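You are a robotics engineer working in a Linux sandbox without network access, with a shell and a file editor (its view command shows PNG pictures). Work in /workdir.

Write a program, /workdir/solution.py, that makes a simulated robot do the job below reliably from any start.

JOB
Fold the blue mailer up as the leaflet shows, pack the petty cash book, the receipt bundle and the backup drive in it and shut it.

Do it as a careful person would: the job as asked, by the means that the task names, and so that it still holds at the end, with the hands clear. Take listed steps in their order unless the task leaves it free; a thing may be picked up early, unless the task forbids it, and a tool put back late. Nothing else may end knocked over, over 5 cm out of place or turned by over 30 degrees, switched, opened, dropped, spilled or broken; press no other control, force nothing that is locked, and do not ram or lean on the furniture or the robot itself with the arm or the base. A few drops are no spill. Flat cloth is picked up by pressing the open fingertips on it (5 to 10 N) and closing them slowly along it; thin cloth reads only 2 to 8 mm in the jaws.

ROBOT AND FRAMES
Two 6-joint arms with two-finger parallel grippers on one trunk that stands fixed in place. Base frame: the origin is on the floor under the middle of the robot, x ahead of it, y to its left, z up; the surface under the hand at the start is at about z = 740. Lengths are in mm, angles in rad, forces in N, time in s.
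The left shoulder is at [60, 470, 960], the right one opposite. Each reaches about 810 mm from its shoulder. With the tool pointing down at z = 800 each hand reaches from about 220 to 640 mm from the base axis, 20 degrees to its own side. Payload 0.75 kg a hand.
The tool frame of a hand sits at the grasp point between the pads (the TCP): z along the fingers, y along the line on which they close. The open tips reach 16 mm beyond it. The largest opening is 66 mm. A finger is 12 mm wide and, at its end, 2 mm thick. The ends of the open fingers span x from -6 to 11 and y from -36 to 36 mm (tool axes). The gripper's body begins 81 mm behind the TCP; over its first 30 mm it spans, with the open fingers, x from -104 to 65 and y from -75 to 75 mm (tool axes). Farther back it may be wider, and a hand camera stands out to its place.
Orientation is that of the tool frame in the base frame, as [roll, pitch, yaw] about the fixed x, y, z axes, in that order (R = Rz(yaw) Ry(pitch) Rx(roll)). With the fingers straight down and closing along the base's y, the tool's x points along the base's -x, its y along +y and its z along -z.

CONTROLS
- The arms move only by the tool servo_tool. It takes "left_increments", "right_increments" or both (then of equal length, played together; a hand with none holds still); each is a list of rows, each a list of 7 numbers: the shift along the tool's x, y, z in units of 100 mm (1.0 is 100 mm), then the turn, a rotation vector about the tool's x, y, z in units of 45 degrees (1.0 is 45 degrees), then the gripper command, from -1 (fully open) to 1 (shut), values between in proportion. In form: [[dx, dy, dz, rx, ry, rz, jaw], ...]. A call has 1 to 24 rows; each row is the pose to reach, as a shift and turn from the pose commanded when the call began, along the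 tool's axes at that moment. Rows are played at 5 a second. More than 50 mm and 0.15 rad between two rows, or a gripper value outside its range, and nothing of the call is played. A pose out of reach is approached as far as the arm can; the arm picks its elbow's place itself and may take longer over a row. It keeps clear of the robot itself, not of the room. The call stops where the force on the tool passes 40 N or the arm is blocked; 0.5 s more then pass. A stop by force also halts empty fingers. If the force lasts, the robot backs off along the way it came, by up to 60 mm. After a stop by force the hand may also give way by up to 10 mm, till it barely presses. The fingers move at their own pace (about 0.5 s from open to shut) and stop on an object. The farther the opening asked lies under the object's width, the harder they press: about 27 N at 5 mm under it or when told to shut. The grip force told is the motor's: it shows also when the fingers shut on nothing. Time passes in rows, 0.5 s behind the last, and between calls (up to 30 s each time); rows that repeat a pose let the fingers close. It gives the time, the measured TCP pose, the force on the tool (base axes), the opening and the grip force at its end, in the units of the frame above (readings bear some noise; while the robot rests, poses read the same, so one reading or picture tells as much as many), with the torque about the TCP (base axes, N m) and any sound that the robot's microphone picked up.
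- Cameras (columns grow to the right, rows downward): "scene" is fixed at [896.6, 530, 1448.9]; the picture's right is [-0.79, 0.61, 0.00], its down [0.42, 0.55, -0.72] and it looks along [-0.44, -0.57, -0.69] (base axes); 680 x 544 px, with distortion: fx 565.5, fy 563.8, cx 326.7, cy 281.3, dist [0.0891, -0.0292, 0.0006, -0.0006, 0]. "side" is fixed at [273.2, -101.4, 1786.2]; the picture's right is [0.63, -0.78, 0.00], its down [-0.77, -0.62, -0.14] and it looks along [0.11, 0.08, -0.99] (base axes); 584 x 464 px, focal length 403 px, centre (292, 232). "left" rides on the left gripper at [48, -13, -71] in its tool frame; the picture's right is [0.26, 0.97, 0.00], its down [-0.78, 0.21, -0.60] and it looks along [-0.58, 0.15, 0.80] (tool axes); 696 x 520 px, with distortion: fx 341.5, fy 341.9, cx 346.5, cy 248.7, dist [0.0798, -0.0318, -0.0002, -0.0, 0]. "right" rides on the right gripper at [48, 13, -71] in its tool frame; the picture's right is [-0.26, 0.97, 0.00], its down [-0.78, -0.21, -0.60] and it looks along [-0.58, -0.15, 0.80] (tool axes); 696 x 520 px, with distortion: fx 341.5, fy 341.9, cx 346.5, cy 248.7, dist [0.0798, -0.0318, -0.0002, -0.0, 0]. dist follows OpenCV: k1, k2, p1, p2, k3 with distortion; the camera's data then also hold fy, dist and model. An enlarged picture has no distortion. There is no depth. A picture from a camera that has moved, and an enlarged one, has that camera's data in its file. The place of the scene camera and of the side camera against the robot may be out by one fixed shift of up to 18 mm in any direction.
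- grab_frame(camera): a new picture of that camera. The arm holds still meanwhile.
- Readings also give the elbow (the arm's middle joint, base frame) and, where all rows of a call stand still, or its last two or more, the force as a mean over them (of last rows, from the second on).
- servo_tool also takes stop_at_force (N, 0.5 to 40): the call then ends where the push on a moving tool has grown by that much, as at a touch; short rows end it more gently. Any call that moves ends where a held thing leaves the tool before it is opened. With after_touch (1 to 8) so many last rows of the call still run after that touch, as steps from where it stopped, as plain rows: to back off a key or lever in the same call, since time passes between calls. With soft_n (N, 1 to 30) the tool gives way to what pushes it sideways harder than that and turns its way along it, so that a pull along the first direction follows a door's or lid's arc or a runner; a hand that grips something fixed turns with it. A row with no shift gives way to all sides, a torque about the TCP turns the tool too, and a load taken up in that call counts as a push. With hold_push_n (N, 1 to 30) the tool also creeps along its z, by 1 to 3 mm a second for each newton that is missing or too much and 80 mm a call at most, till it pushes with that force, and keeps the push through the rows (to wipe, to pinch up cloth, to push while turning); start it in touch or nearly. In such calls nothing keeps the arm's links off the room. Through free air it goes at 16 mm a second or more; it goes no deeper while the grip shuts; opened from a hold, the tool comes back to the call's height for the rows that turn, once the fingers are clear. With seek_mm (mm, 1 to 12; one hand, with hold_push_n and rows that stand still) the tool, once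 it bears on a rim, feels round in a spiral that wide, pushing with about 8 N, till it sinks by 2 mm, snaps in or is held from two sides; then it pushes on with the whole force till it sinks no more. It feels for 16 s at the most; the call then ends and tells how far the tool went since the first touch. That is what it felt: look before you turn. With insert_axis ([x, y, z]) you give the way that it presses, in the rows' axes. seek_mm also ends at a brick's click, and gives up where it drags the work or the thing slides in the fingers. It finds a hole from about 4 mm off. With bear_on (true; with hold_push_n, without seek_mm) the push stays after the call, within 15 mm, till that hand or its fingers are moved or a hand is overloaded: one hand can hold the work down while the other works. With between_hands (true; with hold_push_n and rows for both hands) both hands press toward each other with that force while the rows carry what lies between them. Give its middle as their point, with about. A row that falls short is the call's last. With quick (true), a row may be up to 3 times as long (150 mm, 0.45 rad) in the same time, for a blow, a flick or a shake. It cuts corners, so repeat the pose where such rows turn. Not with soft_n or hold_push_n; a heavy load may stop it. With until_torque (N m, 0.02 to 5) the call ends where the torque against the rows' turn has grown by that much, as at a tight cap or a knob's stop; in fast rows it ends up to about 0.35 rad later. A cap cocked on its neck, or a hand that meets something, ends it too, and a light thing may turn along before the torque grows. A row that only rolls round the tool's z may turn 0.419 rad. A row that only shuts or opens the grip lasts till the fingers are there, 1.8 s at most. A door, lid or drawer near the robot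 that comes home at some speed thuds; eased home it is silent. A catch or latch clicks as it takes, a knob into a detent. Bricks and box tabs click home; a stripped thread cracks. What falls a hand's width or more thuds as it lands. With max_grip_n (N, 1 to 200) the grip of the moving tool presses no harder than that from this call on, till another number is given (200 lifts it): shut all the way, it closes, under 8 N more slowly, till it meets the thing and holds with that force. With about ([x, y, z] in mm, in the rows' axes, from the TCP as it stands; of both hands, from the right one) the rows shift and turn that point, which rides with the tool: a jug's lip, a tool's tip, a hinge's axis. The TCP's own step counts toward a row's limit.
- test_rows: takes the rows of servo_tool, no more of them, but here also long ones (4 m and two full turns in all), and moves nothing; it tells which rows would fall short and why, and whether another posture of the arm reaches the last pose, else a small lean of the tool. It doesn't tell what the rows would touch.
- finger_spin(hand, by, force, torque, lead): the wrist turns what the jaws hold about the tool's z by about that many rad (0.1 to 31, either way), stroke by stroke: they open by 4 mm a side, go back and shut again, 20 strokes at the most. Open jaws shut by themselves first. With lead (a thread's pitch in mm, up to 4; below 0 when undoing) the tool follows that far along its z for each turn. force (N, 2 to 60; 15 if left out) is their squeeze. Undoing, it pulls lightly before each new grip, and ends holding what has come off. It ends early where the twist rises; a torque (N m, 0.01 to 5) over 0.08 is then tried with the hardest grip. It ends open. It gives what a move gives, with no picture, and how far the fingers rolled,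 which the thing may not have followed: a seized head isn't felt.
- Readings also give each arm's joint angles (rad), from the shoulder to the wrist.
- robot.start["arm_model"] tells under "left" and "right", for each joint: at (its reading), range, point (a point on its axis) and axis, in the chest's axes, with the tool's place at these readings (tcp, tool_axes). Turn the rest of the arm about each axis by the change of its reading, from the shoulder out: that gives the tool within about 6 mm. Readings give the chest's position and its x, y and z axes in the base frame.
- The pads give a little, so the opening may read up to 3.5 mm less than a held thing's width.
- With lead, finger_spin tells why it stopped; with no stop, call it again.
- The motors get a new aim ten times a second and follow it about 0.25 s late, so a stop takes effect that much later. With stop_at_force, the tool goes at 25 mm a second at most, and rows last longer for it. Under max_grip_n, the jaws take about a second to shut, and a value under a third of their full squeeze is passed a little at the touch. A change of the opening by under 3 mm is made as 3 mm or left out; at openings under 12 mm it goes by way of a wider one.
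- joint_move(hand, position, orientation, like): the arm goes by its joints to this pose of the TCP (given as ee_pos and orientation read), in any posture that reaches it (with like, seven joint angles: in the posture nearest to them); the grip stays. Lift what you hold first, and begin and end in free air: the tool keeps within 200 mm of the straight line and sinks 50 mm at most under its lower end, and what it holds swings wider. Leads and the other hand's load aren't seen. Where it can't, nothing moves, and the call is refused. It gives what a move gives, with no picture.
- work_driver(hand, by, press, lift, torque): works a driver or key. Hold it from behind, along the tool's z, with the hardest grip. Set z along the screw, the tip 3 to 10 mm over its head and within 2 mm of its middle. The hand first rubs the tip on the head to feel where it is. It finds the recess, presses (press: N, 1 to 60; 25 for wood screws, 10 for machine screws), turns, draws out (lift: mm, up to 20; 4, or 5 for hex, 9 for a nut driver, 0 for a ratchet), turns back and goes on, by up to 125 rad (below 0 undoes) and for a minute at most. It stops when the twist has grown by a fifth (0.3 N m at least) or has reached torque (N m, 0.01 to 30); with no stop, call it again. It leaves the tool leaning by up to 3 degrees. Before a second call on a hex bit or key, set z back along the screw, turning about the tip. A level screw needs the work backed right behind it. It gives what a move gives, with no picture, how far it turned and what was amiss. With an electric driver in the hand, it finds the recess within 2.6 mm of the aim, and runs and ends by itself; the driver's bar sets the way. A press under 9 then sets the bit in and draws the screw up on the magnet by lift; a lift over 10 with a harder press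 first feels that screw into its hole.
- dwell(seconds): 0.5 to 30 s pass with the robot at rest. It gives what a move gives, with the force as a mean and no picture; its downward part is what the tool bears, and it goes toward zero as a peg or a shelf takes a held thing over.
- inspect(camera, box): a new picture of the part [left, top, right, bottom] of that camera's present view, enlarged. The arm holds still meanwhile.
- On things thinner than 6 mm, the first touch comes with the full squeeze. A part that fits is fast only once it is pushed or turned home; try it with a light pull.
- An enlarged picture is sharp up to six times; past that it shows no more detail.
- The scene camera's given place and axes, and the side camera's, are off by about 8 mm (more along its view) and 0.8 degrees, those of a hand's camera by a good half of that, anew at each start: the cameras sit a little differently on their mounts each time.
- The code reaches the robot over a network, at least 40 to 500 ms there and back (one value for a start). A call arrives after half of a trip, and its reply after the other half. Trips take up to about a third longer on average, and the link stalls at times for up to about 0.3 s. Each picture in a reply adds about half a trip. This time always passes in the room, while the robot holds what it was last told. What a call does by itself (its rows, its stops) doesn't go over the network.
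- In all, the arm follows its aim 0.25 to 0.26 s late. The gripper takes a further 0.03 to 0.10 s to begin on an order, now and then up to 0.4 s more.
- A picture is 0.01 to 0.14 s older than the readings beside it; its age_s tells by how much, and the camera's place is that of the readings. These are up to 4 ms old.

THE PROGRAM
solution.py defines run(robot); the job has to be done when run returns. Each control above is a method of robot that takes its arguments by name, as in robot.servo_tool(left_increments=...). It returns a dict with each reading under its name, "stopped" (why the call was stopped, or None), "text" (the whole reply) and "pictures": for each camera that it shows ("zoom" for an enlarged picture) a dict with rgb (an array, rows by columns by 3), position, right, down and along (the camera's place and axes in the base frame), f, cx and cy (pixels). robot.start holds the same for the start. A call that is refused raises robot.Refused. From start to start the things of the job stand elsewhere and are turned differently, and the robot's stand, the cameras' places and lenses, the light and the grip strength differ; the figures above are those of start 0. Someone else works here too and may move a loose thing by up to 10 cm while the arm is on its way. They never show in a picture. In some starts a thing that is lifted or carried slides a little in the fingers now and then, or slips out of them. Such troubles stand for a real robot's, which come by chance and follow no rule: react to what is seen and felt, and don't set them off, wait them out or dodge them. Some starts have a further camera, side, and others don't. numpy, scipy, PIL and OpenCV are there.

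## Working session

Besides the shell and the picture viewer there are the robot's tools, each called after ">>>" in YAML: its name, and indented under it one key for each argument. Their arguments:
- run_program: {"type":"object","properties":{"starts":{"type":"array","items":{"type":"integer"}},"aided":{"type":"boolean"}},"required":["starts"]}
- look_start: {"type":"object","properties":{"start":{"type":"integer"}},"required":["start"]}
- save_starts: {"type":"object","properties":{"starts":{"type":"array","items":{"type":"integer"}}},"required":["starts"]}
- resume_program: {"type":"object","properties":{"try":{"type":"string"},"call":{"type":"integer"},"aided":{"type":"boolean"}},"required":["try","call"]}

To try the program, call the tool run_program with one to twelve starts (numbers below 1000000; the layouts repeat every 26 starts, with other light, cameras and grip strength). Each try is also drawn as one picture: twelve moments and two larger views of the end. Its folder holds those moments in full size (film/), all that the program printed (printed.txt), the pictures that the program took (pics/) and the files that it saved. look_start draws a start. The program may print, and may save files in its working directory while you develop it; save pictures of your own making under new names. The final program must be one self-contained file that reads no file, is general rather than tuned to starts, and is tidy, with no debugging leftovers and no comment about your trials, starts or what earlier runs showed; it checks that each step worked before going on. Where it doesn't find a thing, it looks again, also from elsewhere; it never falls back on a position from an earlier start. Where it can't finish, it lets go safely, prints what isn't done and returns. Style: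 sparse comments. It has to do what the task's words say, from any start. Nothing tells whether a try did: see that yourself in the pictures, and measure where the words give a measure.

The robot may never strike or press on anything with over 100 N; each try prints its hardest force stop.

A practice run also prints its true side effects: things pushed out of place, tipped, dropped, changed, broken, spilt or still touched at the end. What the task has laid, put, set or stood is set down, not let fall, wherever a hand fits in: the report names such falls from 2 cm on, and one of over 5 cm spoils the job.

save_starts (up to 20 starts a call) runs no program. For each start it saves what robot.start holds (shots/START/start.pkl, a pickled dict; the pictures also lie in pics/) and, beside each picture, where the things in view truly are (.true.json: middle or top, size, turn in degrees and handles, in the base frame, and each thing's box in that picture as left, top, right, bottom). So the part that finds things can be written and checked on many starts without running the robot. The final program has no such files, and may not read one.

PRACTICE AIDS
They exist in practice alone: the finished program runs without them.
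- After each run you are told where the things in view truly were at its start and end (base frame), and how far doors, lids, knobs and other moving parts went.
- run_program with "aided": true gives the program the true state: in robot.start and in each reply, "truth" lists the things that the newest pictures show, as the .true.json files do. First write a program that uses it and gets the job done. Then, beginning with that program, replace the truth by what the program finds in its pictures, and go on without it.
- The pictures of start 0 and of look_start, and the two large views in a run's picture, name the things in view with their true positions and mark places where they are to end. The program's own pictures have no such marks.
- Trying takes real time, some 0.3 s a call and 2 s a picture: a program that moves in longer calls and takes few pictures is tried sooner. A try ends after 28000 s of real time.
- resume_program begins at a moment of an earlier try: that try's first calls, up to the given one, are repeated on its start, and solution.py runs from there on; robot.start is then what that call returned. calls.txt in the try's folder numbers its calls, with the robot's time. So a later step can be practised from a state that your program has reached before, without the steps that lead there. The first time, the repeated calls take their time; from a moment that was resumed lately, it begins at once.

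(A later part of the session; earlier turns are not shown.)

```bash
cd /workdir && ls && wc -l src/*.py && cat mk.sh && cat devjob.py
```

```text
__pycache__
an1.py
an2.py
c1.py
c2.py
c3.py
c4.py
cal.pkl
cal1.py
cal2.py
cal3.py
chk.py
cl.py
corner.py
dev.py
devjob.py
devtail.py
dry.py
dump.py
e1.py
e10.py
e11.py
e12.py
e13.py
e14.py
e15.py
e16.py
e17.py
e18.py
e19.py
e2.py
e20.py
e21.py
e3.py
e4.py
e5.py
e6.py
e7.py
e8.py
e9.py
ed1.py
ed2.py
foot.py
fr.py
fr2.py
fr3.py
fr4.py
fr5.py
geo.py
hull.py
it0.py
it1.py
it2.py
it3.py
ks.py
lg.py
lib0.py
locals.json
mk.sh
mont.py
ob.py
opt.py
pics
plan.py
poses.json
pr.py
runs
s1.py
s2.py
s3.py
s4.py
s5.py
s6.py
s7.py
s8.py
s9.py
shots
sim2d.py
sim3.py
solution.py
src
src_v1
src_v2
st.py
start0
t1.py
t2.py
t3.py
t4.py
t5.py
tint.py
tk.py
tk2.py
tk3.py
tmp
vis0.py
x_common.py
  141 src/a_core.py
   91 src/b_box.py
   88 src/c_view.py
  109 src/d_err.py
  261 src/e_rig.py
  189 src/f_track.py
   70 src/f_xitems.py
   59 src/g_cal.py
  795 src/h_job.py
   13 src/z_run.py
 1816 total
#!/bin/bash
cat src/[a-y]_*.py "$@" devtail.py > solution.py; python3 -m py_compile solution.py


import json, traceback, time
LOCALS=json.load(open('/workdir/locals.json'))
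class DevJob(Job):
    gauge=np.zeros(3); helped=0; heard=0
    def fresh(s,since):
        return {k:t for k,t in s.rig.robot.truth.items() if t['n']>=since}
    def true_state(s,since):
        spy=s.rig.robot; tr=s.fresh(since); ang=dict(s.angles); ang.update({spy.NAMES[k]:t['now'] for k,t in tr.items() if 'now' in t})
        if 'blue mailer' not in spy.truth: return s.place,ang,[]
        b=spy.truth['blue mailer']; p0=vec(*b['centre'][:2],wrap(b['yaw']+90)); A,B=[np.zeros(2)],[p0[:2]]
        F=panel_frames(np.eye(4),ang)
        for k,t in tr.items():
            if k in spy.NAMES and PANELS[spy.NAMES[k]][0]=='floor': A.append(apply(F[spy.NAMES[k]],(*LOCALS[k+':pivot'],0))[:2]); B.append(t['pivot'][:2])
            elif k in spy.NAMES and abs(ang[spy.NAMES[k]])<3 and abs(ang[PANELS[spy.NAMES[k]][0]])<3 and k[-4:] in('wall',' top'): A.append(apply(F[spy.NAMES[k]],(*LOCALS[k+':centre'],0))[:2]); B.append(t['centre'][:2])
        A,B=np.array(A),np.array(B,float)
        x=least_squares(lambda x:np.r_[(A@turn(Z,x[2])[:2,:2].T+x[:2]-B).ravel(),x[2]-p0[2]],p0).x
        return x,ang,[spy.NAMES[k] for k in tr if k in spy.NAMES]
    def say(s,tag,place,ang,hands=(),known=(),extra=''):
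        rig=s.rig; spy=rig.robot; b=spy.truth.get('blue mailer',{})
        o=f"{rig.now['time']:.0f} {tag} [{place[0]:.0f} {place[1]:.0f} {place[2]:.1f}]"+(f" TILT{b['tilt']}" if b.get('tilt') else '')+' '
        last=s.__dict__.setdefault('said',dict.fromkeys(CREASES,0)); new={k:v for k,v in ang.items() if abs(v-last[k])>2.5 and k in known}
        o+=' '.join(f'{k}={v:.0f}' for k,v in new.items()); last.update(new)
        for h in hands: o+=f" |{h[0]} p{apply(inv(s.ground()),rig.tip(h)).round().astype(int)} m{rig.miss(h).round().astype(int)} F{rig.force(h).round().astype(int)} w{rig.width(h):.0f}"
        for l in spy.log[min(s.heard,len(spy.log)):]:
            for t in re.findall('heard:.*',l[2]['text']): o+=' ~'+t[:60]
            if l[2].get('stopped'): o+=' ^'+l[2]['stopped'][11:70]
        s.heard=len(spy.log); s.log(o+extra)
    def log(s,o):
        with open('trace.txt','a') as f: print(o,file=f)
    def snap(s,tag,kind,act):
        rig=s.rig; spy=rig.robot; n=len(spy.log); before=(s.place.copy(),dict(s.angles)); doubts=dict(s.doubts); out=err=None
        try: out=act()
        except Failed as e: err=e
        place,ang,known=s.true_state(n+spy.base)
        spy.obs.append(dict(kind=kind,tag=tag,calls=(n,len(spy.log)),place=place,angles=dict(ang),known=known,gauge=s.gauge,believed=before,doubts=doubts,locked=set(s.locked),
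            found=(s.place.copy(),dict(s.angles)),error=dict(rig.error),fixed={c:v.pose for c,v in rig.fixed.items()},goal=dict(rig.goal),truth=s.fresh(n+spy.base),items=dict(s.items)))
        return place,ang,known,out,err,sum(l[0] in('grab_frame','inspect') for l in spy.log[n:])
    def observe(s):
        place,ang,known,_,err,pics=s.snap('obs','observe',lambda:Job.observe(s)); x=f' #{len(s.rig.robot.obs)-1}'+(f' pics{pics}' if pics>4 else '')
        if known:
            e={k:s.angles[k]-ang[k] for k in known if k not in s.locked}
            for k in 'LR':
                if 'inner'+k in e and 'top'+k in e: e['inner'+k]+=e['top'+k]
                else: e.pop('inner'+k,0)
                e.pop('top'+k,0)
            d=s.place-place-s.gauge
            x+=''.join(f' e.{k}{v:+.0f}' for k,v in e.items() if abs(v)>(2.4 if k in('front','back','lid') else 4))
            if np.any(np.abs(d)>(2.5,2.5,0.8)): x+=f' e.place{d.round(1)}'
            gross=[k for k,v in e.items() if abs(v)>12 and not(k[:4]in('wing','tuck') and ang['lid']>60)]
            if err or gross or np.any(np.abs(d)>(8,8,3)):
                x+=f' VISERR {err or ""}'; s.helped+=1; s.place=place+s.gauge; s.angles.update({k:ang[k] for k in known if k not in s.locked}); s.doubts={}; err=None
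        else: place,ang,known=s.place,s.angles,CREASES
        s.say('obs',place,ang,(),known,x)
        if err: raise err
    def note(s,tag,*hands):
        place,ang,known,*_=s.snap(tag,'note',s.views); s.say('  '+tag,place,ang,hands,known,f' #{len(s.rig.robot.obs)-1}')
    def item_errors(s,names):
        tr=s.rig.robot.truth
        return ' '.join(f"{k[0]}{np.round(s.items[k]).astype(int) if k in s.items else None}"+(f"e{np.round([*(s.items[k][:2]-s.gauge[:2]-tr[k]['centre'][:2]),wrap(s.items[k][2]-tr[k]['yaw']-90,180)]).astype(int)} z{tr[k]['centre'][2]:.0f} t{tr[k]['tilt']}" if k in s.items and k in tr else '') for k in names)
    def locate(s,names):
        *_,missing,err,pics=s.snap('items','items',lambda:Job.locate(s,names))
        s.log(f"{s.rig.now['time']:.0f} items #{len(s.rig.robot.obs)-1} pics{pics} {s.item_errors(names)} {missing or ''}")
        if err: raise err
        tr=s.rig.robot.truth
        for k in names:
            if k in tr and (k in missing or np.abs(s.items[k][:2]-tr[k]['centre'][:2]).max()>25) and tr[k]['centre'][2]<750:
                s.log('VISERR '+k); s.helped+=1; s.items[k]=vec(*tr[k]['centre'][:2],tr[k]['yaw']+90)+s.gauge; missing=[m for m in missing if m!=k]
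        return missing
    def take(s,name,side):
        try: return Job.take(s,name,side)
        finally: s.log('    took '+s.item_errors([name]))
    def clear_table(s):
        rig=s.rig
        if s.noside: rig.fixed.pop('side',None)
        place,*_=s.snap('cal','note',s.views); s.gauge=s.place-place; s.log(f"{rig.now['time']:.0f} cal {s.place} gauge {s.gauge} cams {list(rig.fixed)} of {list(rig.robot.start['pictures'])}"); s.mark('cal')
        Job.clear_table(s)
    def see_to(s,what,done,action,settings):
        def act(x):
            s.log(f'> {what} {x}')
            try: action(x)
            except Failed as e:
                s.log(f"TROUBLE {what} {str(e)[:150]} {' '.join(f'{f.name}:{f.lineno}' for f in traceback.extract_tb(e.__traceback__)[1:4])}"); s.note('trouble',*HANDS); s.troubles=getattr(s,'troubles',0)+1
                if s.troubles>6: raise TimeoutError('too many troubles')
                raise
            if s.rig.now['time']>s.limit: raise TimeoutError('too long')
        Job.see_to(s,what,done,act,settings)
    def mark(s,name):
        spy=s.rig.robot; n=len(spy.log)-1+spy.base
        d={k:v for k,v in s.rig.__dict__.items() if k not in('robot','now','fixed')}
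        fx={c:{k:(a if k not in('rgb','blue','hidden','signs') else None) for k,a in v.__dict__.items()} for c,v in s.rig.fixed.items()}
        pickle.dump((n,d,fx,{k:v for k,v in s.__dict__.items() if k!='rig'},spy.truth),open(f'ck_{name}.pkl','wb')); s.log(f'MARK {name} call {n}')
    @classmethod
    def resume(cls,spy,path):
        n,d,fx,j,tr=pickle.load(open('/workdir/runs/'+path,'rb')); spy.base=n; spy.truth={**tr,**spy.truth}
        rig=Rig.__new__(Rig); rig.__dict__.update(d); rig.robot=spy; rig.now=spy.start if 'left_ee_pos' in spy.start else spy.dwell(seconds=0.5); rig.fixed={}
        for c,v in fx.items(): rig.fixed[c]=View.__new__(View); rig.fixed[c].__dict__.update(v)
        job=cls.__new__(cls); job.__dict__.update(j); job.heard=0; job.rig=rig; return job
    limit=1400; noside=False
    def play(s,first=0,last=9):
        for i,(name,step) in list(enumerate(s.steps()))[first:last+1]:
            s.log(f'== {i} {name}')
            try: step()
            except Exception as e:
                tb=[f'{f.name}:{f.lineno}' for f in traceback.extract_tb(e.__traceback__)][1:]
                o=f"FAIL {name} t={s.rig.now['time']:.0f} {type(e).__name__} {str(e)[:200]} {' '.join(tb[-5:])}"; s.log(o); print(o)
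                s.note('failed',*HANDS); s.back_off(); return
            s.mark(str(i))
        o=f"DONE t={s.rig.now['time']:.0f} helped {s.helped}"; s.log(o); print(o)
```

```bash
cd /workdir && sed -n 1,420p src/h_job.py
```

```text
# ---------------------------------------------------------------- the job

FIRST_PLACE, WORK_PLACE = vec(325, 10, 3), vec(405, 0, 0)
LETTER = {1: 'L', -1: 'R'}
SQUEEZES = (2, 3.5, 5, 2, 3.5, 6.5)
# fingertip place, heading, tilt, spin: for looking at the mailer (in its frame) and at the table (in the base frame)
VANTAGE = {'front': ((-47, 285, 190), -80, 25, -80), 'middle': ((50, 285, 190), -100, 25, -100),
           'back': ((133, 285, 190), -80, 25, -80), 'high': ((-86, 201, 287), -52, 37, -52)}
LOOKOUTS = [((255, 430, 990), 0, 0, 0), ((430, 300, 990), 0, 12, 0), ((330, 135, 1000), -90, 8, 0)]
# the leading fingertip's ways round a side flap: v, z, tilt of the tool, gap of the jaws
ROLL = [(222, 37, 48, 0), (197, 63, 48, 0), (169, 86, 48, 0), (140, 100, 44, 20), (112, 103, 38, 52), (88, 99, 34, 64),
        (68, 86, 24, 64), (58, 68, 12, 64), (60, 52, 4, 62), (68, 36, 0, 55)]
RAISE_OUTER = [(222, 37, 48, 0), (197, 63, 48, 0), (169, 88, 48, 0), (135, 106, 48, 0), (100, 110, 48, 0), (76, 102, 48, 0)]
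BREAK_TOP = [(180, 36, 52, 0), (150, 42, 52, 0), (130, 56, 52, 0), (116, 66, 50, 0), (115, 86, 48, 16), (101, 89, 46, 30),
             (94, 81, 42, 36), (92, 67, 34, 38), (92, 56, 26, 36), (95, 45, 22, 36)]
GATHER_CURLED = [(138, 78, 55, 58), (112, 86, 48, 58), (87, 88, 42, 56), (62, 80, 28, 52), (62, 62, 13, 47), (64, 48, 4, 46),
                 (69, 35, 0, 46)]


def within_reach(s, point, spin=None):
    """A fingertip pose at a point of the base frame, leaning from the shoulder as far as the reach asks."""
    dx, dy = point[:2] - vec(60, 470 * s)
    heading = np.degrees(np.arctan2(dy, dx))
    tilt = np.interp(np.hypot(dx, dy), [525, 620, 700, 750], [6, 23, 40, 55])
    R = attitude(heading, tilt, heading if spin is None else spin)
    return frame(R, point - R @ TIP)


def polar(r, angle, behind=0.0):
    """A point `r` along a panel that stands at `angle`, and `behind` its middle plane: (along the flat, off it)."""
    return vec(r * cosd(angle) + behind * sind(angle), r * sind(angle) - behind * cosd(angle))


def leaned(T, degrees):
    """The pose swung about the jaws' line at the fingertips, which draws the gripper's body back."""
    R = turn(Y, -degrees)
    return T @ frame(R, TIP - R @ TIP)


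def leaning(du, dv):
    """Heading and tilt of fingers that go that far along u and v for each mm down."""
    return np.degrees([np.arctan2(dv, du), np.arctan(np.hypot(du, dv))])


def stages(a, b, step):
    return np.linspace(a, b, max(1, int(np.ceil(abs(b - a) / step))) + 1)


class Bench:
    """What is known of the mailer and the things, and the ways of looking, holding and backing off."""

    def __init__(self, robot):
        self.rig = Rig(robot)
        self.place = None
        self.angles = dict.fromkeys(CREASES, 0.0)
        self.doubts = {}
        self.locked = set()
        self.items = {}
        self.holding = {}
        self.vantage = {}

    # ---- poses in the box's frame, given for the left hand and mirrored for the right

    def ground(self, place=None):
        x, y, yaw = self.place if place is None else place
        return frame(turn(Z, yaw), (x, y, TABLE))

    def at(self, s, point, heading, tilt, spin, finger=0.0):
        """Tool pose with `point` at the fingertips' middle, or `finger` mm from it along the jaws' line."""
        return self.ground() @ hand_pose(s, vec(*point), heading, tilt, spin) @ frame(None, (0, -s * finger, 0))

    def clamp(self, s, panel, angles, point, slant, flipped=False):
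        """Tool pose with the jaws across a flap at a point of the flat blank; `slant` turns the fingers toward +u."""
        z, y = vec(sind(slant), -s * cosd(slant), 0), Z * s * (1 if flipped else -1)
        R = np.c_[np.cross(y, z), y, z]
        F = panel_frames(shift(self.ground(), Z * 2.1), {**self.angles, **angles})[panel]
        return F @ frame(R, vec(point[0], s * point[1], 0) - R @ TIP)

    def near(self, s, spin=-45):
        return self.at(s, (-50, 205, 140), -90, 15, spin)

    def stand_by(self, *sides, vantage='front'):
        self.rig.swing({HAND[s]: [(self.at(s, *VANTAGE[vantage]), OPEN)] for s in sides})
        self.vantage.update(dict.fromkeys(sides, vantage))

    def look_out(self, hands, n=0):
        self.rig.swing({h: [(hand_pose(SIDE[h], *LOOKOUTS[n]), OPEN)] for h in hands})

    # ---- looking

    def expect(self, spread=15, **angles):
        self.angles.update(angles)
        self.doubts.update(dict.fromkeys(angles, spread))

    def views(self):
        frames = panel_frames(on_table(*self.place), self.angles)
        points = np.vstack([apply(frames[name], np.pad(p[3], ((0, 0), (0, 1)))) for name, p in PANELS.items()])
        points = np.vstack([points + d for d in block((-35, 35), (-35, 35), (0, 35))])
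        return [self.rig.zoom(c, points) for c in self.rig.fixed] + [self.rig.look(h) for h in HANDS]

    def observe(self):
        """Finds the mailer's place and angles; where that is unclear, the free hands look from elsewhere too."""
        rig, views = self.rig, self.views()
        state = np.r_[self.place, [self.angles[name] for name in CREASES]]
        spreads = np.r_[3, 3, 1, [0.1 if name in self.locked else self.doubts.get(name, 2 + 2 * (abs(self.angles[name]) > 3))
                                  for name in CREASES]]
        needed = np.r_[40, [4 * (name in self.doubts and name[:3] != 'top') for name in CREASES]]
        free = [s for s in (1, -1) if s not in self.holding]
        others = [v for v in ('high', 'middle', 'front') if v != self.vantage.get(free[0])]
        for vantage in (*others[:2], None):
            best, found, shown = track(views, state, spreads)
            if found[0] < 0.45 * shown[0]:
                views += [rig.look(c) for c in rig.fixed]
                best, found, shown = track(views, state, spreads, far=True)
                state[:3] = best[:3]
            self.place, clear = best[:3], found >= np.maximum(needed, 0.45 * shown * (needed > 0))
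            if clear.all() or not vantage:
                break
            with suppress(Failed):
                self.stand_by(*free, vantage=vantage)
            views += [rig.look(HAND[s]) for s in free]
        if found[0] < 0.3 * shown[0]:
            raise Failed('the mailer was not seen clearly')
        self.angles.update(zip(CREASES, best[3:]))
        self.doubts = {}

    def locate(self, names):
        """Finds things on the table, from one lookout after the other; gives those that were not found."""
        rig, views = self.rig, []
        for n in range(len(LOOKOUTS) + 1):
            views += [rig.look(c) for c in (*rig.fixed, *HANDS)]
            found = {name: find_item(name, views, (500, 0), (300, 620)) for name in names}
            self.items.update({name: place for name, (score, place) in found.items() if score > 0.47})
            names = [name for name in names if found[name][0] < (0.56 if n < len(LOOKOUTS) else 0.47)]
            if not names or n == len(LOOKOUTS):
                return names
            self.look_out(HANDS, n)

    def find(self, *names):
        missing = self.locate(names)
        if missing:
            raise Failed(f'the {missing[0]} was not found')

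    # ---- trying and backing off

    def see_to(self, what, done, action, settings):
        """Acts with one setting after the other, until the pictures show that it has worked."""
        for setting in settings:
            if done():
                return
            try:
                action(setting)
            except Failed as trouble:
                print(f'Trouble with {what}: {trouble}')
                self.recover()
            self.observe()
        if not done():
            raise Failed(f'{what} did not succeed')

    def recover(self):
        self.doubts = {name: 20 for name in CREASES if name not in self.locked and abs(self.angles[name]) > 3}
        for _ in range(3):
            self.back_off()
            with suppress(Failed):
                return self.stand_by(1, -1)

    def back_off(self):
        """Frees the card and draws the hands back the way that their fingers point."""
        rig = self.rig
        for s in sorted((1, -1), key=lambda s: s in self.holding):
            h = HAND[s]
            with suppress(Failed):
                rig.relax(h)
                gripping = rig.jaw[h] > jaw_for(30) and rig.width(h) > 0.8
                rig.grip(h, jaw_for(rig.width(h) + 30) if gripping else rig.jaw[h])
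                if s in self.holding:
                    self.lift_off([h], 20)
            with suppress(Failed):
                rig.go(h, rig.pose(h) @ frame(None, -65 * Z), step=15)
            with suppress(Failed):
                rig.go(h, shift(rig.pose(h), Z * max(TABLE + 140 - rig.tip(h)[2], 10)), step=20)
        self.holding = {}

    # ---- pressing and dragging

    def press_on(self, poses, force):
        """Sets shut fingertips down from just above and bears on what lies under them."""
        self.rig.move({h: [shift(T, Z * 13)] for h, T in poses.items()})
        self.rig.move({h: [T] for h, T in poses.items()}, step=3)
        self.rig.press({h: -force * Z for h in poses})

    def lift_off(self, hands, height):
        rig = self.rig
        rig.relax(*hands)
        rig.move({h: [shift(rig.goal[h], Z * z) for z in (4, 12, height)] for h in hands}, step=25)

    def drag(self, paths, force, step):
        self.rig.swing({h: [(shift(path[0], Z * 70), SHUT)] for h, path in paths.items()})
        self.press_on({h: path[0] for h, path in paths.items()}, force)
        self.rig.move({h: path[1:] for h, path in paths.items()}, step=step)
        self.lift_off(list(paths), 70)

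    def hold(self, s, point, angles, force):
        """One fingertip holds the blank down while the other hand works."""
        if self.holding.get(s) != point:
            self.let_go()
            h, T = HAND[s], self.at(s, (*point, 1), *angles)
            self.rig.swing({h: [(self.near(s, np.clip(angles[2], -150, 60)), SHUT), shift(T, Z * 95)]})
            self.holding[s] = point
            self.press_on({h: T}, force)
            self.observe()

    def let_go(self, vantage='front'):
        for s in list(self.holding):
            self.lift_off([HAND[s]], 110)
            self.stand_by(s, vantage=vantage)
            del self.holding[s]


class Job(Bench):

    def get_ready(self):
        self.place = calibrate(self.rig)
        self.clear_table()

    def clear_table(self):
        """Slides the three things aside, within easy reach and out of the blank's way."""
        self.find(*THINGS)
        spots = {}
        for s in (1, -1):
            names = sorted((n for n in THINGS if s * (self.items[n][1] - self.place[1]) > 0), key=lambda n: self.items[n][0])
            for name, x in zip(names, (285, 435, 560)[len(names) == 1:]):
                spots[name] = s, vec(x, np.clip(0.75 * self.place[1] + 470 * s, -480, 480))
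        for _ in range(8):
            paths, names = {}, []
            for name, (s, spot) in spots.items():
                here = self.items[name][:2]
                if HAND[s] not in paths and np.linalg.norm(here - spot) > 35:
                    via = spot + (20, -120 * s) if here[0] > 480 and s * (spot[1] - here[1]) > 150 else (here + spot) / 2
                    points = np.vstack([np.linspace(here, via, 4), np.linspace(via, spot, 4)[1:]])
                    paths[HAND[s]] = [within_reach(s, vec(*p, TABLE + THICK - 1)) for p in points]
                    names.append(name)
            if not paths:
                return
            try:
                self.drag(paths, 4, 12)
            except Failed as trouble:
                print(f'Trouble with sliding things aside: {trouble}')
                self.back_off()
            self.look_out(paths)
            self.find(*THINGS)
        raise Failed('the things could not be slid aside')

    def shift_blank(self, target, limits, point, spin):
        def slide(_):
            self.let_go()
            places = np.linspace(self.place, target + np.clip(target - self.place, (-3, -7, -3), (3, 7, 3)), 5)
            self.drag({HAND[s]: [within_reach(s, apply(self.ground(p), (point[0], s * point[1], 1)), p[2] + s * spin)
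                                 for p in places] for s in (1, -1)}, 7, 7)
            self.place = target
            self.stand_by(1, -1)
        self.see_to('sliding the blank into place', lambda: np.linalg.norm((self.place - target) / limits) < 1, slide, range(5))

    def keep_in_place(self):
        """Slides the mailer back by its flat side flaps where it has wandered."""
        if max(self.angles['outerL'], self.angles['outerR']) < 8:
            self.shift_blank(WORK_PLACE, (16, 24, 8), (-18, 160), -120)

    # ---- getting a flap off the table

    def pry(self, s, u, root, length, end, squeeze):
        """Lifts a flap by a light pressure on its edge, so that its crease keeps it off the table."""
        def tip(r, z):
            return self.at(s, (u, root + r + 6, z), -90, 7, 0, 33)
        rig, h = self.rig, HAND[s]
        inward = -1.15 * s * (squeeze - 2) * self.ground()[:3, 1]
        rig.swing({h: [(tip(length, 75), OPEN)]})
        rig.go(h, tip(length, 10))
        rig.settle(h, tries=2)
        rig.go(h, tip(length, -2), step=2)
        table = rig.pose(h)[2, 3] - tip(length, 0)[2, 3]
        rig.relax(h, lift=0.1)
        rig.grip(h, SHUT, 2)
        rig.go(h, tip(length, table - 2), step=2)
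        rig.press({h: inward - 6 * Z}, rows=1)
        if squeeze > 2:
            rig.grip(h, SHUT, squeeze)
        self.note('squeezed', h)
        rig.load[h] = inward
        rig.go(h, *[tip(*(polar(length, a) + (0, table))) for a in stages(0, end, 7)], step=3)
        self.note('pried', h)
        rig.wait(4)
        rig.grip(h, OPEN)
        rig.load[h] = np.zeros(3)
        rig.go(h, shift(rig.goal[h], Z * 30))

    def catch(self, h, T, angle):
        """Slides the lower open finger under a flap that stands at `angle` and shuts the jaws on it."""
        rig, above = self.rig, shift(T, Z * np.clip(60 * sind(angle) - 10, 0, 6))
        outside = shift(above, -45 * unit(T[:3, 2] * (1, 1, 0)))
        rig.swing({h: [(shift(outside, Z * 70), OPEN)]})
        rig.go(h, outside, step=20)
        rig.settle(h, tries=3)
        rig.go(h, above, step=6)
        rig.go(h, (above, jaw_for(45)), (T, jaw_for(16)))
        rig.grip(h, SHUT)
        self.note('caught', h)
        if rig.width(h) < 0.8:
            raise Failed('the jaws missed the flap')

    def slip_off(self, *hands):
        rig = self.rig
        rig.move({h: [(rig.goal[h], jaw_for(34))] * 2 + [rig.goal[h] @ frame(None, -70 * Z)] for h in hands}, step=20)

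    # ---- front and back walls

    def pry_wing(self, squeeze):
        self.hold(-1, (185, 45), (-50, 22, -60), 22)
        self.pry(1, 208, 97, 60.5, 36 if self.angles['wingL'] < 6 else 44, squeeze)
        self.expect(wingL=max(self.angles['wingL'], 12))
        self.stand_by(1, vantage='back')

    def start_back_wall(self, enough):
        def grip(wall, wing):
            return self.clamp(1, 'wingL', {'back': wall, 'lid': 0, 'wingL': wing}, (185, 135), slant, flipped=True)
        rig, begin = self.rig, self.angles['back'] * (self.angles['back'] > 8)
        if not begin:
            self.shift_blank(FIRST_PLACE, (11, 18, 7.5), (100, 135), -15)
        self.see_to('lifting a wing', lambda: self.angles['wingL'] > enough or begin, self.pry_wing, (5, 3.5, 6.5, 2, 5))
        self.hold(-1, (-28, 65), (-35, 13, -90), 20)
        for slant in (-15, -11, -7, -3):
            if rig.reaches('left', shift(grip(begin, 44), vec(12, 45, 70))):
                break
        rig.swing({'left': [self.at(1, (170, 210, 120), -100, 25, -100)]})
        self.catch('left', grip(begin, 44), self.angles['wingL'] + begin)
        rig.go('left', *[grip(a, 44 - 0.35 * a) for a in stages(begin, 112, 8)], step=10)
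        rig.wait(5)
        self.note('top', 'left')
        rig.go('left', *[grip(a, 5) for a in stages(112, 68, 8)], step=14)
        self.slip_off('left')
        self.expect(back=52, wingL=16)
        self.stand_by(1)
        self.let_go()

    def hold_middle(self):
        self.hold(-1, (24, 40), (-90, 22, 100), 24)

    def pry_ear(self, squeeze):
        self.keep_in_place()
        self.hold_middle()
        self.pry(1, -96, 105, 62.5, 45, squeeze)
        self.expect(earFL=20)
        self.stand_by(1)

    def start_front_wall(self, enough):
        def grip(wall, ear):
            return self.clamp(1, 'earFL', {'front': wall, 'earFL': ear}, (-103, 143), 15)
        begin = self.angles['front'] * (self.angles['front'] > 8)
        self.see_to('lifting an ear', lambda: self.angles['earFL'] > enough or begin, self.pry_ear, SQUEEZES)
        self.hold_middle()
        self.catch('left', grip(begin, 44), self.angles['earFL'] + begin)
        self.rig.go('left', *[grip(a, 44 + 0.18 * a) for a in stages(begin, 64, 8)], step=10)
        self.rig.wait(4)
        self.note('top', 'left')
        self.rig.go('left', grip(52, 48), grip(42, 42), step=14)
        self.slip_off('left')
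        self.expect(front=35, earFL=32)
        self.stand_by(1)

    def flatten_ear(self, end):
        def tip(a, above=3):
            F = panel_frames(frame(None, Z * 2.1), {**self.angles, 'earFL': a})['earFL']
            return self.at(1, apply(F, (-104, 153, above)), -90, 12, -20)
        rig = self.rig
        self.hold_middle()
        rig.swing({'left': [(shift(tip(40), Z * 70), SHUT)]})
        rig.go('left', tip(self.angles['earFL'], 14), tip(end), step=8)
        rig.wait(4)
        self.note('flat', 'left')
        rig.go('left', shift(tip(10), Z * 70), step=20)
        self.expect(earFL=8, front=self.angles['front'] - 7)
        self.stand_by(1)

    def crease_front_wall(self, end):
        def tip(a):
            lean, below = np.interp(a, [14, 45, 100, 150], [6, 12, 5, 0]), np.interp(a, [14, 60], [14, 11])
            r, z = polar(68.7, a, 1.4) - (below * np.tan(np.radians(lean + 4)) + np.interp(a, [25, 60], [4, 0]), below)
            if a > 70:
                r, z = polar(57, a, 2)
            return self.at(1, (-66.5 - r, 38, z + 2), *leaning(*np.tan(np.radians([lean, -15]))), 90, 33)
        rig = self.rig
        self.keep_in_place()
        self.hold_middle()
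        rig.press({'right': -13 * Z}, rows=2)  # an ear may lever the floor up on its way over the side flap
        begin = min(self.angles['front'], 75)
        outside = shift(tip(begin), -11 * self.ground()[:3, 0])
        rig.swing({'left': [(self.near(1, 30), OPEN), shift(outside, Z * 60)]})
        rig.go('left', outside, step=15)
        rig.go('left', *[tip(a) for a in stages(begin, end, 14)], step=7)
        rig.settle('left', tries=1)
        rig.wait(5)
        self.note('front held', 'left')
        rig.go('left', *[tip(a) for a in stages(end, 76, 20)], shift(tip(76), Z * 60), step=15)
        self.expect(front=88, earFL=-22, earFR=-22)
        rig.swing({'left': [self.near(1)]})
        self.stand_by(1, vantage='middle')

    def push_back_wall(self, s, end, seconds):
        def rod(a, v=84):
            behind, *angles = (np.interp(a, [100, 150], ends) for ends in ((6, 2.5), (-100, -135), (65, 36), (-100, -90)))
            u, z = polar(76, a, behind)
            return self.at(s, (66.5 + u, v, z + 2), *angles)
        rig, h, begin = self.rig, HAND[s], np.interp(self.angles['back'], [0, 55, 70, 80], [-8, 47, 54, 64])
        rig.swing({h: [(self.at(s, (20, 250, 140), -100, 40, -100), SHUT), shift(rod(begin, 220), Z * 50)]})
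        rig.go(h, rod(begin, 190), rod(begin, 120))
        rig.go(h, rod(begin), *[rod(a) for a in stages(begin, end, 11)[1:]], step=7)
        if seconds:
            rig.settle(h, tries=2)
```

```bash
cd /workdir && sed -n 420,800p src/h_job.py; cat src/z_run.py
```

```text
            rig.settle(h, tries=2)
            rig.wait(seconds)
        self.note('back held', h)
        rig.go(h, *[rod(a) for a in stages(end, 74, 15)], rod(74, 215), step=15)
        self.expect(back=88)
        self.stand_by(s)

    def crease_back_wall(self, end):
        self.keep_in_place()
        self.hold(-1, (-20, 160), (-90, 40, -120), 20)
        self.push_back_wall(1, end, 5)
        self.expect(earBL=-20, earBR=-20, wingL=18)

    def raise_walls(self):
        angles = self.angles
        self.observe()
        self.see_to('lifting the back wall', lambda: angles['back'] > 38, self.start_back_wall, (7.5, 11, 11, 7.5))
        self.shift_blank(WORK_PLACE, (11, 15, 5), (-10, 140), -75)
        self.mark('pose2')
        self.see_to('lifting the front wall', lambda: angles['front'] > 22, self.start_front_wall, (12, 18, 18, 12))
        self.see_to('flattening an ear', lambda: angles['earFL'] < 16, self.flatten_ear, (-12, -16, -20))
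        self.mark('frontstart')
        self.see_to('folding the front wall', lambda: angles['front'] > 84, self.crease_front_wall, (155, 157, 160, 165))
        self.mark('front')
        self.see_to('folding the back wall', lambda: angles['back'] > 85, self.crease_back_wall, (156, 160, 164, 168))

    # ---- ears and side walls

    def hold_floor(self, s):
        self.hold(s, (-12, 55), (-90, 10, -180), 20)

    def crease_ear(self, s, k, end):
        """Pushes a front (k = -1) or back (k = 1) ear round into the box."""
        def tip(a):
            v, u = polar(52, a, 5)
            if k < 0:
                angles = np.interp(a, [-20, 15, 35, 80], [-84, -76, -76, -88]), 47, np.interp(a, [-20, 15], [-45, -60])
            else:
                angles = np.interp(a, [0, 55, 105, 143], [-110, -88, -88, -75]), 54, np.interp(a, [105, 143], [0, 10])
            return self.at(s, (k * (66.5 - u), 105 + v, 25), *angles)
        rig, h, name = self.rig, HAND[s], 'ear' + 'FB'[k > 0] + LETTER[s]
        self.keep_in_place()
        self.hold_floor(-s)
        begin = min(self.angles[name], 70) - (20 if k > 0 else 26)
        outside = tip(begin) @ frame(None, (-45 if k > 0 else -25) * Z)
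        rig.swing({h: [(shift(outside, Z * 60), SHUT)]})
        rig.go(h, outside, tip(begin))
        rig.go(h, *[tip(a) for a in stages(begin, end, 15)[1:]], step=7)
        rig.settle(h, tries=1)
        rig.wait(5)
        self.note(name + ' held', h)
        rig.go(h, *[tip(a) for a in stages(end, 70, 20)], tip(70) @ frame(None, -70 * Z), step=15)
        self.expect(**{name: 86})
        self.stand_by(s)

    def fold_ears(self, sides=(1, -1)):
        for s in sides:
            for k in (-1, 1):
                self.see_to('folding an ear', lambda: self.angles['ear' + 'FB'[k > 0] + LETTER[s]] > 78,
                            lambda end: self.crease_ear(s, k, end), (148, 155, 160))

    def square_walls(self, s):
        """Nudges both walls upright: where they lean out, the ears stand too high for the side wall to roll over."""
        def tip(u, z=58):
            return self.at(s, (u, 50, z), -90, 10, 0)
        rig, h = self.rig, HAND[s]
        self.hold_floor(-s)
        self.push_back_wall(s, 91, 0)
        rig.swing({h: [(tip(-102, 105), SHUT)]})
        rig.go(h, tip(-102))
        rig.go(h, tip(-88), tip(-73), step=5)
        self.note('front nudged', h)
        rig.go(h, tip(-98), tip(-98, 105), step=15)
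        self.expect(6, front=88)
        self.stand_by(s)

    def side_angles(self, s):
        return [self.angles[name + LETTER[s]] for name in ('outer', 'top', 'inner')]

    def pry_side(self, s, squeeze):
        self.hold_floor(-s)
        self.pry(s, -12, 184.2, 67.3, 55, squeeze)
        self.expect(20, **{'top' + LETTER[s]: 12, 'inner' + LETTER[s]: 12})
        self.stand_by(s)

    def jaws(self, s, *way, shut=False):
        return [(leaned(self.at(s, (-22, v, z), -90, tilt, 0, -gap / 2), 16), SHUT if shut else jaw_for(gap))
                for v, z, tilt, gap in way]

    def begin_way(self, s, way):
        rig, h, (v, z, tilt, gap) = self.rig, HAND[s], way[0]
        rig.swing({h: self.jaws(s, (v + 4 + 45 * (self.side_angles(s)[0] > 25), z + 60, tilt, gap))})
        rig.go(h, *self.jaws(s, way[0]), step=15)
        rig.settle(h, tries=1)
        rig.go(h, *self.jaws(s, *way[1:]), step=6)

    def one_pass(self, s):
        return False

    def curl_side(self, s):
        """The leading fingertip raises the side flap and curls it over the ears, until it hangs between the jaws."""
        rig, h, (outer, top, inner) = self.rig, HAND[s], self.side_angles(s)
        if outer > 25 and top + inner > 65:
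            return self.begin_way(s, GATHER_CURLED)
        if outer < 35:
            flat = panel_frames(frame(None, Z * 2.1), self.angles)['inner' + LETTER[s]]
            v, z = max(apply(flat, [(0, s * 184.2, 0), (0, s * 251.5, 0)])[:, 1:] * (s, 1), key=lambda p: p[0])
            under = [(v + out, max(z - 18, 5), 48, 0) for out in (16, 0) if v > 225]
            if self.one_pass(s):
                return self.begin_way(s, under + [p for p in ROLL if p[0] < v + 30])
            self.begin_way(s, under + [p for p in RAISE_OUTER if p[0] < v + 30])
            rig.wait(4)
            self.note('outer held', h)
            rig.go(h, *self.jaws(s, (110, 114, 48, 0), (150, 106, 48, 0), (194, 80, 48, 0), BREAK_TOP[0]), step=15)
            self.note('outer free', h)
            rig.go(h, *self.jaws(s, *BREAK_TOP[1:6]), step=6)
            self.note('ridge', h)
            rig.go(h, *self.jaws(s, *BREAK_TOP[6:]), step=6)
        else:
            self.begin_way(s, BREAK_TOP)
        rig.wait(3.5)
        self.note('top held', h)
        rig.go(h, *self.jaws(s, (77, 53, 16, 46), (64, 54, 8, 60), (60, 52, 4, 62), (68, 36, 0, 55)), step=6)

    def roll_side(self, s):
        """Curls the flap, pinches it and rocks its tabs into their slots; then presses the wall home from above."""
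        rig, h = self.rig, HAND[s]
        self.hold_floor(-s)
        self.curl_side(s)
        rig.go(h, *self.jaws(s, (77, 22, -2, 47), (80, 7, -2, 44)), step=6)
        self.note('roll', h)
        rig.go(h, *self.jaws(s, (81, 9, -3, 36), (82, 12, -3, 31), (100, 12, -3, 0), (103, 13, 0, 0), *[(105, 15, 2, 0)] * 2), step=3)
        self.note('pinched', h)
        for tilt, outward, down in ((-8, 3, 10), (-13, 6, 15), (-14, 12, 22)):
            if rig.clicks < 2:
                rig.press({h: s * outward * self.ground()[:3, 1] - down * Z}, rows=2)
                rig.go(h, *self.jaws(s, *[(100.5, 14 + tilt / 4, tilt, 5.5 - tilt)] * 3, shut=True), step=3)
                self.note('rocked', h)
        rig.press({h: np.zeros(3)}, rows=2)
        rig.grip(h, jaw_for(rig.width(h) + 16))
        rig.go(h, *self.jaws(s, (88, 20, 0, 34), (88, 90, 0, 34), (103, 90, 0, 0)), step=15)
        self.note('let go', h)
        self.press_on({h: leaned(self.at(s, (-5, 103, 73), -90, 0, 0), 25)}, 25)
        self.note('pressed', h)
        self.lift_off([h], 50)
        self.expect(50, **{name + LETTER[s]: 90 for name in ('outer', 'top', 'inner')})
        self.stand_by(s)

    def fold_side(self, s):
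        def standing():
            outer, top, inner = self.side_angles(s)
            return outer > 80 and top + inner > 160

        def attempt(n):
            if not standing():
                self.rig.clicks = 0
                self.keep_in_place()
                self.fold_ears([s])
                self.hold_floor(-s)
                with suppress(Failed):
                    self.see_to('squaring the walls', lambda: min(self.angles['front'], self.angles['back']) > 86 or n,
                                self.square_walls, [s])
                self.see_to('flattening a wing', lambda: self.angles['wing' + k] < 7,
                            lambda end: self.turn_wings([s], end, -2), (-18, -24, -30))
                self.see_to('lifting a side flap', lambda: sum(self.side_angles(s)) > 15,
                            lambda squeeze: self.pry_side(s, squeeze), SQUEEZES)
                self.mark('pried' + k)
            self.roll_side(s)
        k = LETTER[s]
        self.see_to('rolling a side wall in', lambda: standing() and self.rig.clicks >= 2, attempt, range(4))
        self.locked |= {name + k for name in ('earF', 'earB', 'outer', 'top', 'inner')}
        self.angles.update(dict.fromkeys(self.locked, 90.0))

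    # ---- packing

    def take(self, name, s):
        """Grips a thing across its width and lifts it a little; gives the pose in which it was gripped."""
        def grasp(z):
            x, y, yaw = self.items[name]
            return hand_pose(s, vec(x, s * y, TABLE + z), 0, 0, wrap(s * yaw + 45, 180) - 45)
        rig, h = self.rig, HAND[s]
        rig.swing({h: [(grasp(115) @ frame(None, 30 * X), OPEN)]})
        score, place = find_item(name, [rig.look(h)], self.items[name][:2], (30, 30))
        if score < 0.45:
            raise Failed(f'the {name} is not where it was')
        self.items[name] = place
        rig.swing({h: [grasp(60)]})
        rig.go(h, grasp(28))
        rig.settle(h)
        rig.go(h, grasp(4), step=6)
        rig.grip(h, SHUT, 20)
        self.note('gripped', h)
        if not self.carries(h):
            rig.grip(h, OPEN)
            raise Failed(f'the jaws missed the {name}')
        rig.go(h, grasp(30), step=10)
        return grasp(4)

    def carries(self, h):
        return 45 < self.rig.width(h) < 61

    def put_in(self, name, again):
        """Lays a thing on those in the box; tells whether it is in there."""
        def over(z, v=12):
            return self.at(s, (np.interp(z, [40, 62], [-9, -22]), v, z), 0, 0, -90)
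        if again and self.in_box(name):
            return True
        s = 1 if self.items[name][1] > self.place[1] else -1
        rig, h, floor = self.rig, HAND[s], CARD + THINGS.index(name) * THICK + 4
        origin = self.take(name, s)
        try:
            rig.swing({h: [over(30, 260), over(100, 200)]})
            if not self.carries(h):
                raise Failed(f'the {name} slipped')
            rig.go(h, over(100), over(62), over(floor + 14), step=22)
            rig.settle(h, within=2, tries=1)
            rig.go(h, over(floor - 2), step=4)
        except Failed:
            if self.carries(h):
                rig.go(h, shift(rig.pose(h), Z * (TABLE + 110 - rig.tip(h)[2])))
                rig.swing({h: [over(110, 260), shift(origin, Z * 30)]})
                rig.go(h, origin, step=6)
            rig.grip(h, OPEN)
            raise
        self.note('set', h)
        set_down = self.carries(h)
        rig.grip(h, jaw_for(64))
        rig.go(h, over(max(floor + 14, 40)), over(62), over(100), over(115, 150), step=22)
        self.stand_by(s)
        return set_down

    def in_box(self, name):
        """Looks for a thing that has moved or slipped: on the table, and then among those in the box."""
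        if not self.locate([name]):
            return np.all(np.abs(apply(inv(self.ground()), (*self.items[name][:2], TABLE))[:2]) < (HALF_U, HALF_V))
        top = TABLE + CARD + THICK * (THINGS.index(name) + 1)
        if find_item(name, [self.rig.look(c) for c in (*self.rig.fixed, *HANDS)], self.place[:2], (45, 75), top)[0] < 0.33:
            raise Failed(f'the {name} was not found')
        return True

    def pack(self, name):
        results = [False]
        self.let_go()
        self.see_to(f'packing the {name}', lambda: results[-1], lambda n: results.append(self.put_in(name, n)), range(5))

    # ---- the lid

    def turn_wings(self, sides, end, rest):
        """Clamps lid wings, holds them at `end` until the creases have set, and lets go at `rest`."""
        def grip(s, a):
            return self.clamp(s, 'wing' + LETTER[s], {'wing' + LETTER[s]: a}, (220, 137), -53)
        rig, hands = self.rig, [HAND[s] for s in sides]
        if any(s in self.holding for s in sides):
            self.let_go()
        begin = {s: self.angles['wing' + LETTER[s]] for s in sides}
        rig.swing({HAND[s]: [(shift(self.near(s), Z * 60), jaw_for(50)), grip(s, begin[s]) @ frame(None, -70 * Z)] for s in sides})
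        rig.move({HAND[s]: [grip(s, begin[s]), (grip(s, begin[s]), SHUT), grip(s, begin[s])] for s in sides}, step=15)
        self.note('wings', *hands)
        count = len(stages(begin[sides[0]], end, 9))
        rig.move({HAND[s]: [grip(s, a) for a in np.linspace(begin[s], end, count)] for s in sides}, step=12)
        rig.wait(4)
        self.note('wings held', *hands)
        rig.move({HAND[s]: [grip(s, a) for a in stages(end, rest, 12)] for s in sides}, step=15)
        self.slip_off(*hands)
        self.expect(**{'wing' + LETTER[s]: rest for s in sides})
        self.stand_by(*sides)

    def crease_wings(self, end):
        """Pinches each wing against the lid."""
        def jaws(s, a, out=0):
            v, u = polar(45, a, 2)
            gap = (u + 2) / 0.95 + np.interp(a, [50, 90, 110], [16, 4, 0]) if a > 50 else 54
            lean = (lid[0] - 66.5) * 1.0
            return self.at(s, (66.5 + lean - u, 97 + v + out, lid[2]), -108, 65, -108, -gap / 2), jaw_for(gap)
        rig, sides = self.rig, (1, -1)
        lid = apply(panel_frames(frame(None, Z * 2.1), self.angles)['lid'], (214, 0, 0))
        begin = min(self.angles['wingL'], self.angles['wingR'], 85) - 12
        rig.swing({HAND[s]: [jaws(s, begin, 70)] for s in sides})
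        rig.move({HAND[s]: [jaws(s, begin, 10)] for s in sides})
        rig.move({HAND[s]: [jaws(s, a) for a in stages(begin, end, 12)] for s in sides}, step=5)
        rig.wait(6)
        self.note('wings pinched', *HANDS)
        rig.move({HAND[s]: [jaws(s, a) for a in stages(end, 80, 20)] + [jaws(s, 80, 100)] for s in sides}, step=12)
        self.expect(wingL=93, wingR=93)
        self.stand_by(1, -1, vantage='high')

    def fold_wings(self):
        def short(enough):
            return [s for s in (1, -1) if self.angles['wing' + LETTER[s]] < enough]
        self.see_to('turning the wings', lambda: not short(38), lambda _: self.turn_wings(short(38), 92, 54), range(3))
        self.mark('wings0')
        self.see_to('folding the wings', lambda: not short(86), self.crease_wings, (157, 162, 166))

    def hold_wall(self):
        """The right hand lays both open fingertips on its side wall, clear of the lid."""
        if not self.holding:
            T = self.at(-1, (0, 104, 76), -90, 70, -90)
            self.rig.swing({'right': [(shift(T, self.ground()[:3, :3] @ vec(0, -25, 50)), OPEN)]})
            self.rig.go('right', shift(T, Z * 13))
            self.rig.settle('right', tries=3)
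            self.holding[-1] = (0, 104)
            self.press_on({'right': T}, 13)
            self.observe()

    def fold_tuck(self, end):
        def grip(a):
            return self.clamp(1, 'tuck', {'lid': self.angles['lid'] - min(self.lid_angle(), 0), 'tuck': a}, (310, 50), -60)
        self.hold_wall()
        rig, begin = self.rig, self.angles['tuck']
        rig.swing({'left': [(shift(self.near(1), Z * 170), OPEN), grip(begin) @ frame(None, -60 * Z)]})
        rig.go('left', grip(begin), (grip(begin), SHUT), grip(begin), step=15)
        self.note('tuck gripped', 'left')
        rig.go('left', *[grip(a) for a in stages(begin, end, 9)], step=12)
        rig.wait(4)
        self.note('tuck held', *HANDS)
        rig.go('left', *[grip(a) for a in stages(end, 0.58 * end, 12)], step=15)
        self.slip_off('left')
        self.expect(tuck=0.58 * end)
        self.stand_by(1, vantage='high')

    def lid_angle(self):
        return self.angles['back'] + self.angles['lid'] - 90

    def shut_lid(self, force):
        """One finger steers the tuck flap in behind the front wall while the other presses the lid down."""
        def astride(lid, tuck, above=0):
            z, u = polar(LID, lid) + polar(40, lid + tuck, 1.4)
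            lean = np.interp(lid, [30, 65], [0, 22])
            gap = np.clip((40 * sind(tuck) + 1.4) / cosd(lid - lean), np.interp(lid, [20, 45], [64, 44]), 64)
            angles = leaning(np.tan(np.radians(lean)), np.interp(lid, [0, 45], [-0.8, -0.1]))
            return self.at(1, (66.5 - u, 5, 70.2 + z + above), *angles, -90, -gap / 2), jaw_for(gap)

        def on_lid(lid, r=100, lean=0, above=0):
            z, u = polar(r, lid, 1.4)
            return self.at(1, (66.5 - u, 5, 70.2 + z + above), *leaning(np.tan(np.radians(lean)), -0.1), -90, 33), OPEN
        rig = self.rig
        self.hold_wall()
        lid, tuck = self.lid_angle(), self.angles['tuck']
        if lid < 66:
            over, jaw = astride(lid, tuck, 45)
            rig.swing({'left': [(shift(over, Y * 130), jaw), over]})
            rig.go('left', astride(lid, tuck, 12))
            way = [(lid + t * (55 - lid), np.interp(t, [0, 0.55, 0.82, 1], [tuck + 4, max(tuck + 4, 76), 92, 112]))
                   for t in np.linspace(0, 1, 12)]
            rig.go('left', *[astride(*p) for p in way], step=6)
            rig.settle('left', tries=1)
            self.note('tuck over', *HANDS)
            rig.go('left', astride(60, 113), astride(65, 113), astride(70, 110), step=3)
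            self.note('tuck in', *HANDS)
            rig.go('left', on_lid(70, 86, 14), step=4)
            lid = 71
        else:
            rig.swing({'left': [on_lid(lid, above=60)]})
            rig.go('left', on_lid(lid, above=12))
        rig.go('left', *[on_lid(a) for a in stages(lid, 91, 5)], step=4)
        self.note('down', *HANDS)
        rig.press({'left': -force * Z})
        rig.wait(5)
        self.note('pressed', 'left')
        self.lift_off(['left'], 80)
        self.expect(30, lid=90)
        self.angles['tuck'] = 90
        self.stand_by(1, vantage='high')

    def close(self):
        self.see_to('folding the tuck flap', lambda: self.angles['tuck'] > 45, self.fold_tuck, (100, 108, 115))
        self.mark('tuck')
        self.see_to('shutting the lid', lambda: self.lid_angle() > 86, self.shut_lid, (12, 16, 20, 20))
        self.let_go('high')

    def steps(self):
        return [('making room', self.get_ready), ('raising the front and back walls', self.raise_walls),
                ('folding the ears in', self.fold_ears), ('rolling the right side in', lambda: self.fold_side(-1)),
                ('rolling the left side in', lambda: self.fold_side(1)),
                *[(f'packing the {name}', lambda name=name: self.pack(name)) for name in THINGS],
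                ('folding the wings', self.fold_wings), ('shutting the lid', self.close)]


def run(robot):
    job = Job(robot)
    steps = job.steps()
    for n, (_, step) in enumerate(steps):
        try:
            step()
        except Failed as trouble:
            job.back_off()
            print(f'Stopped: {trouble}. Not done: ' + ', '.join(what for what, _ in steps[n:]) + '.')
            return
    print('The mailer is folded, packed and shut.')
```

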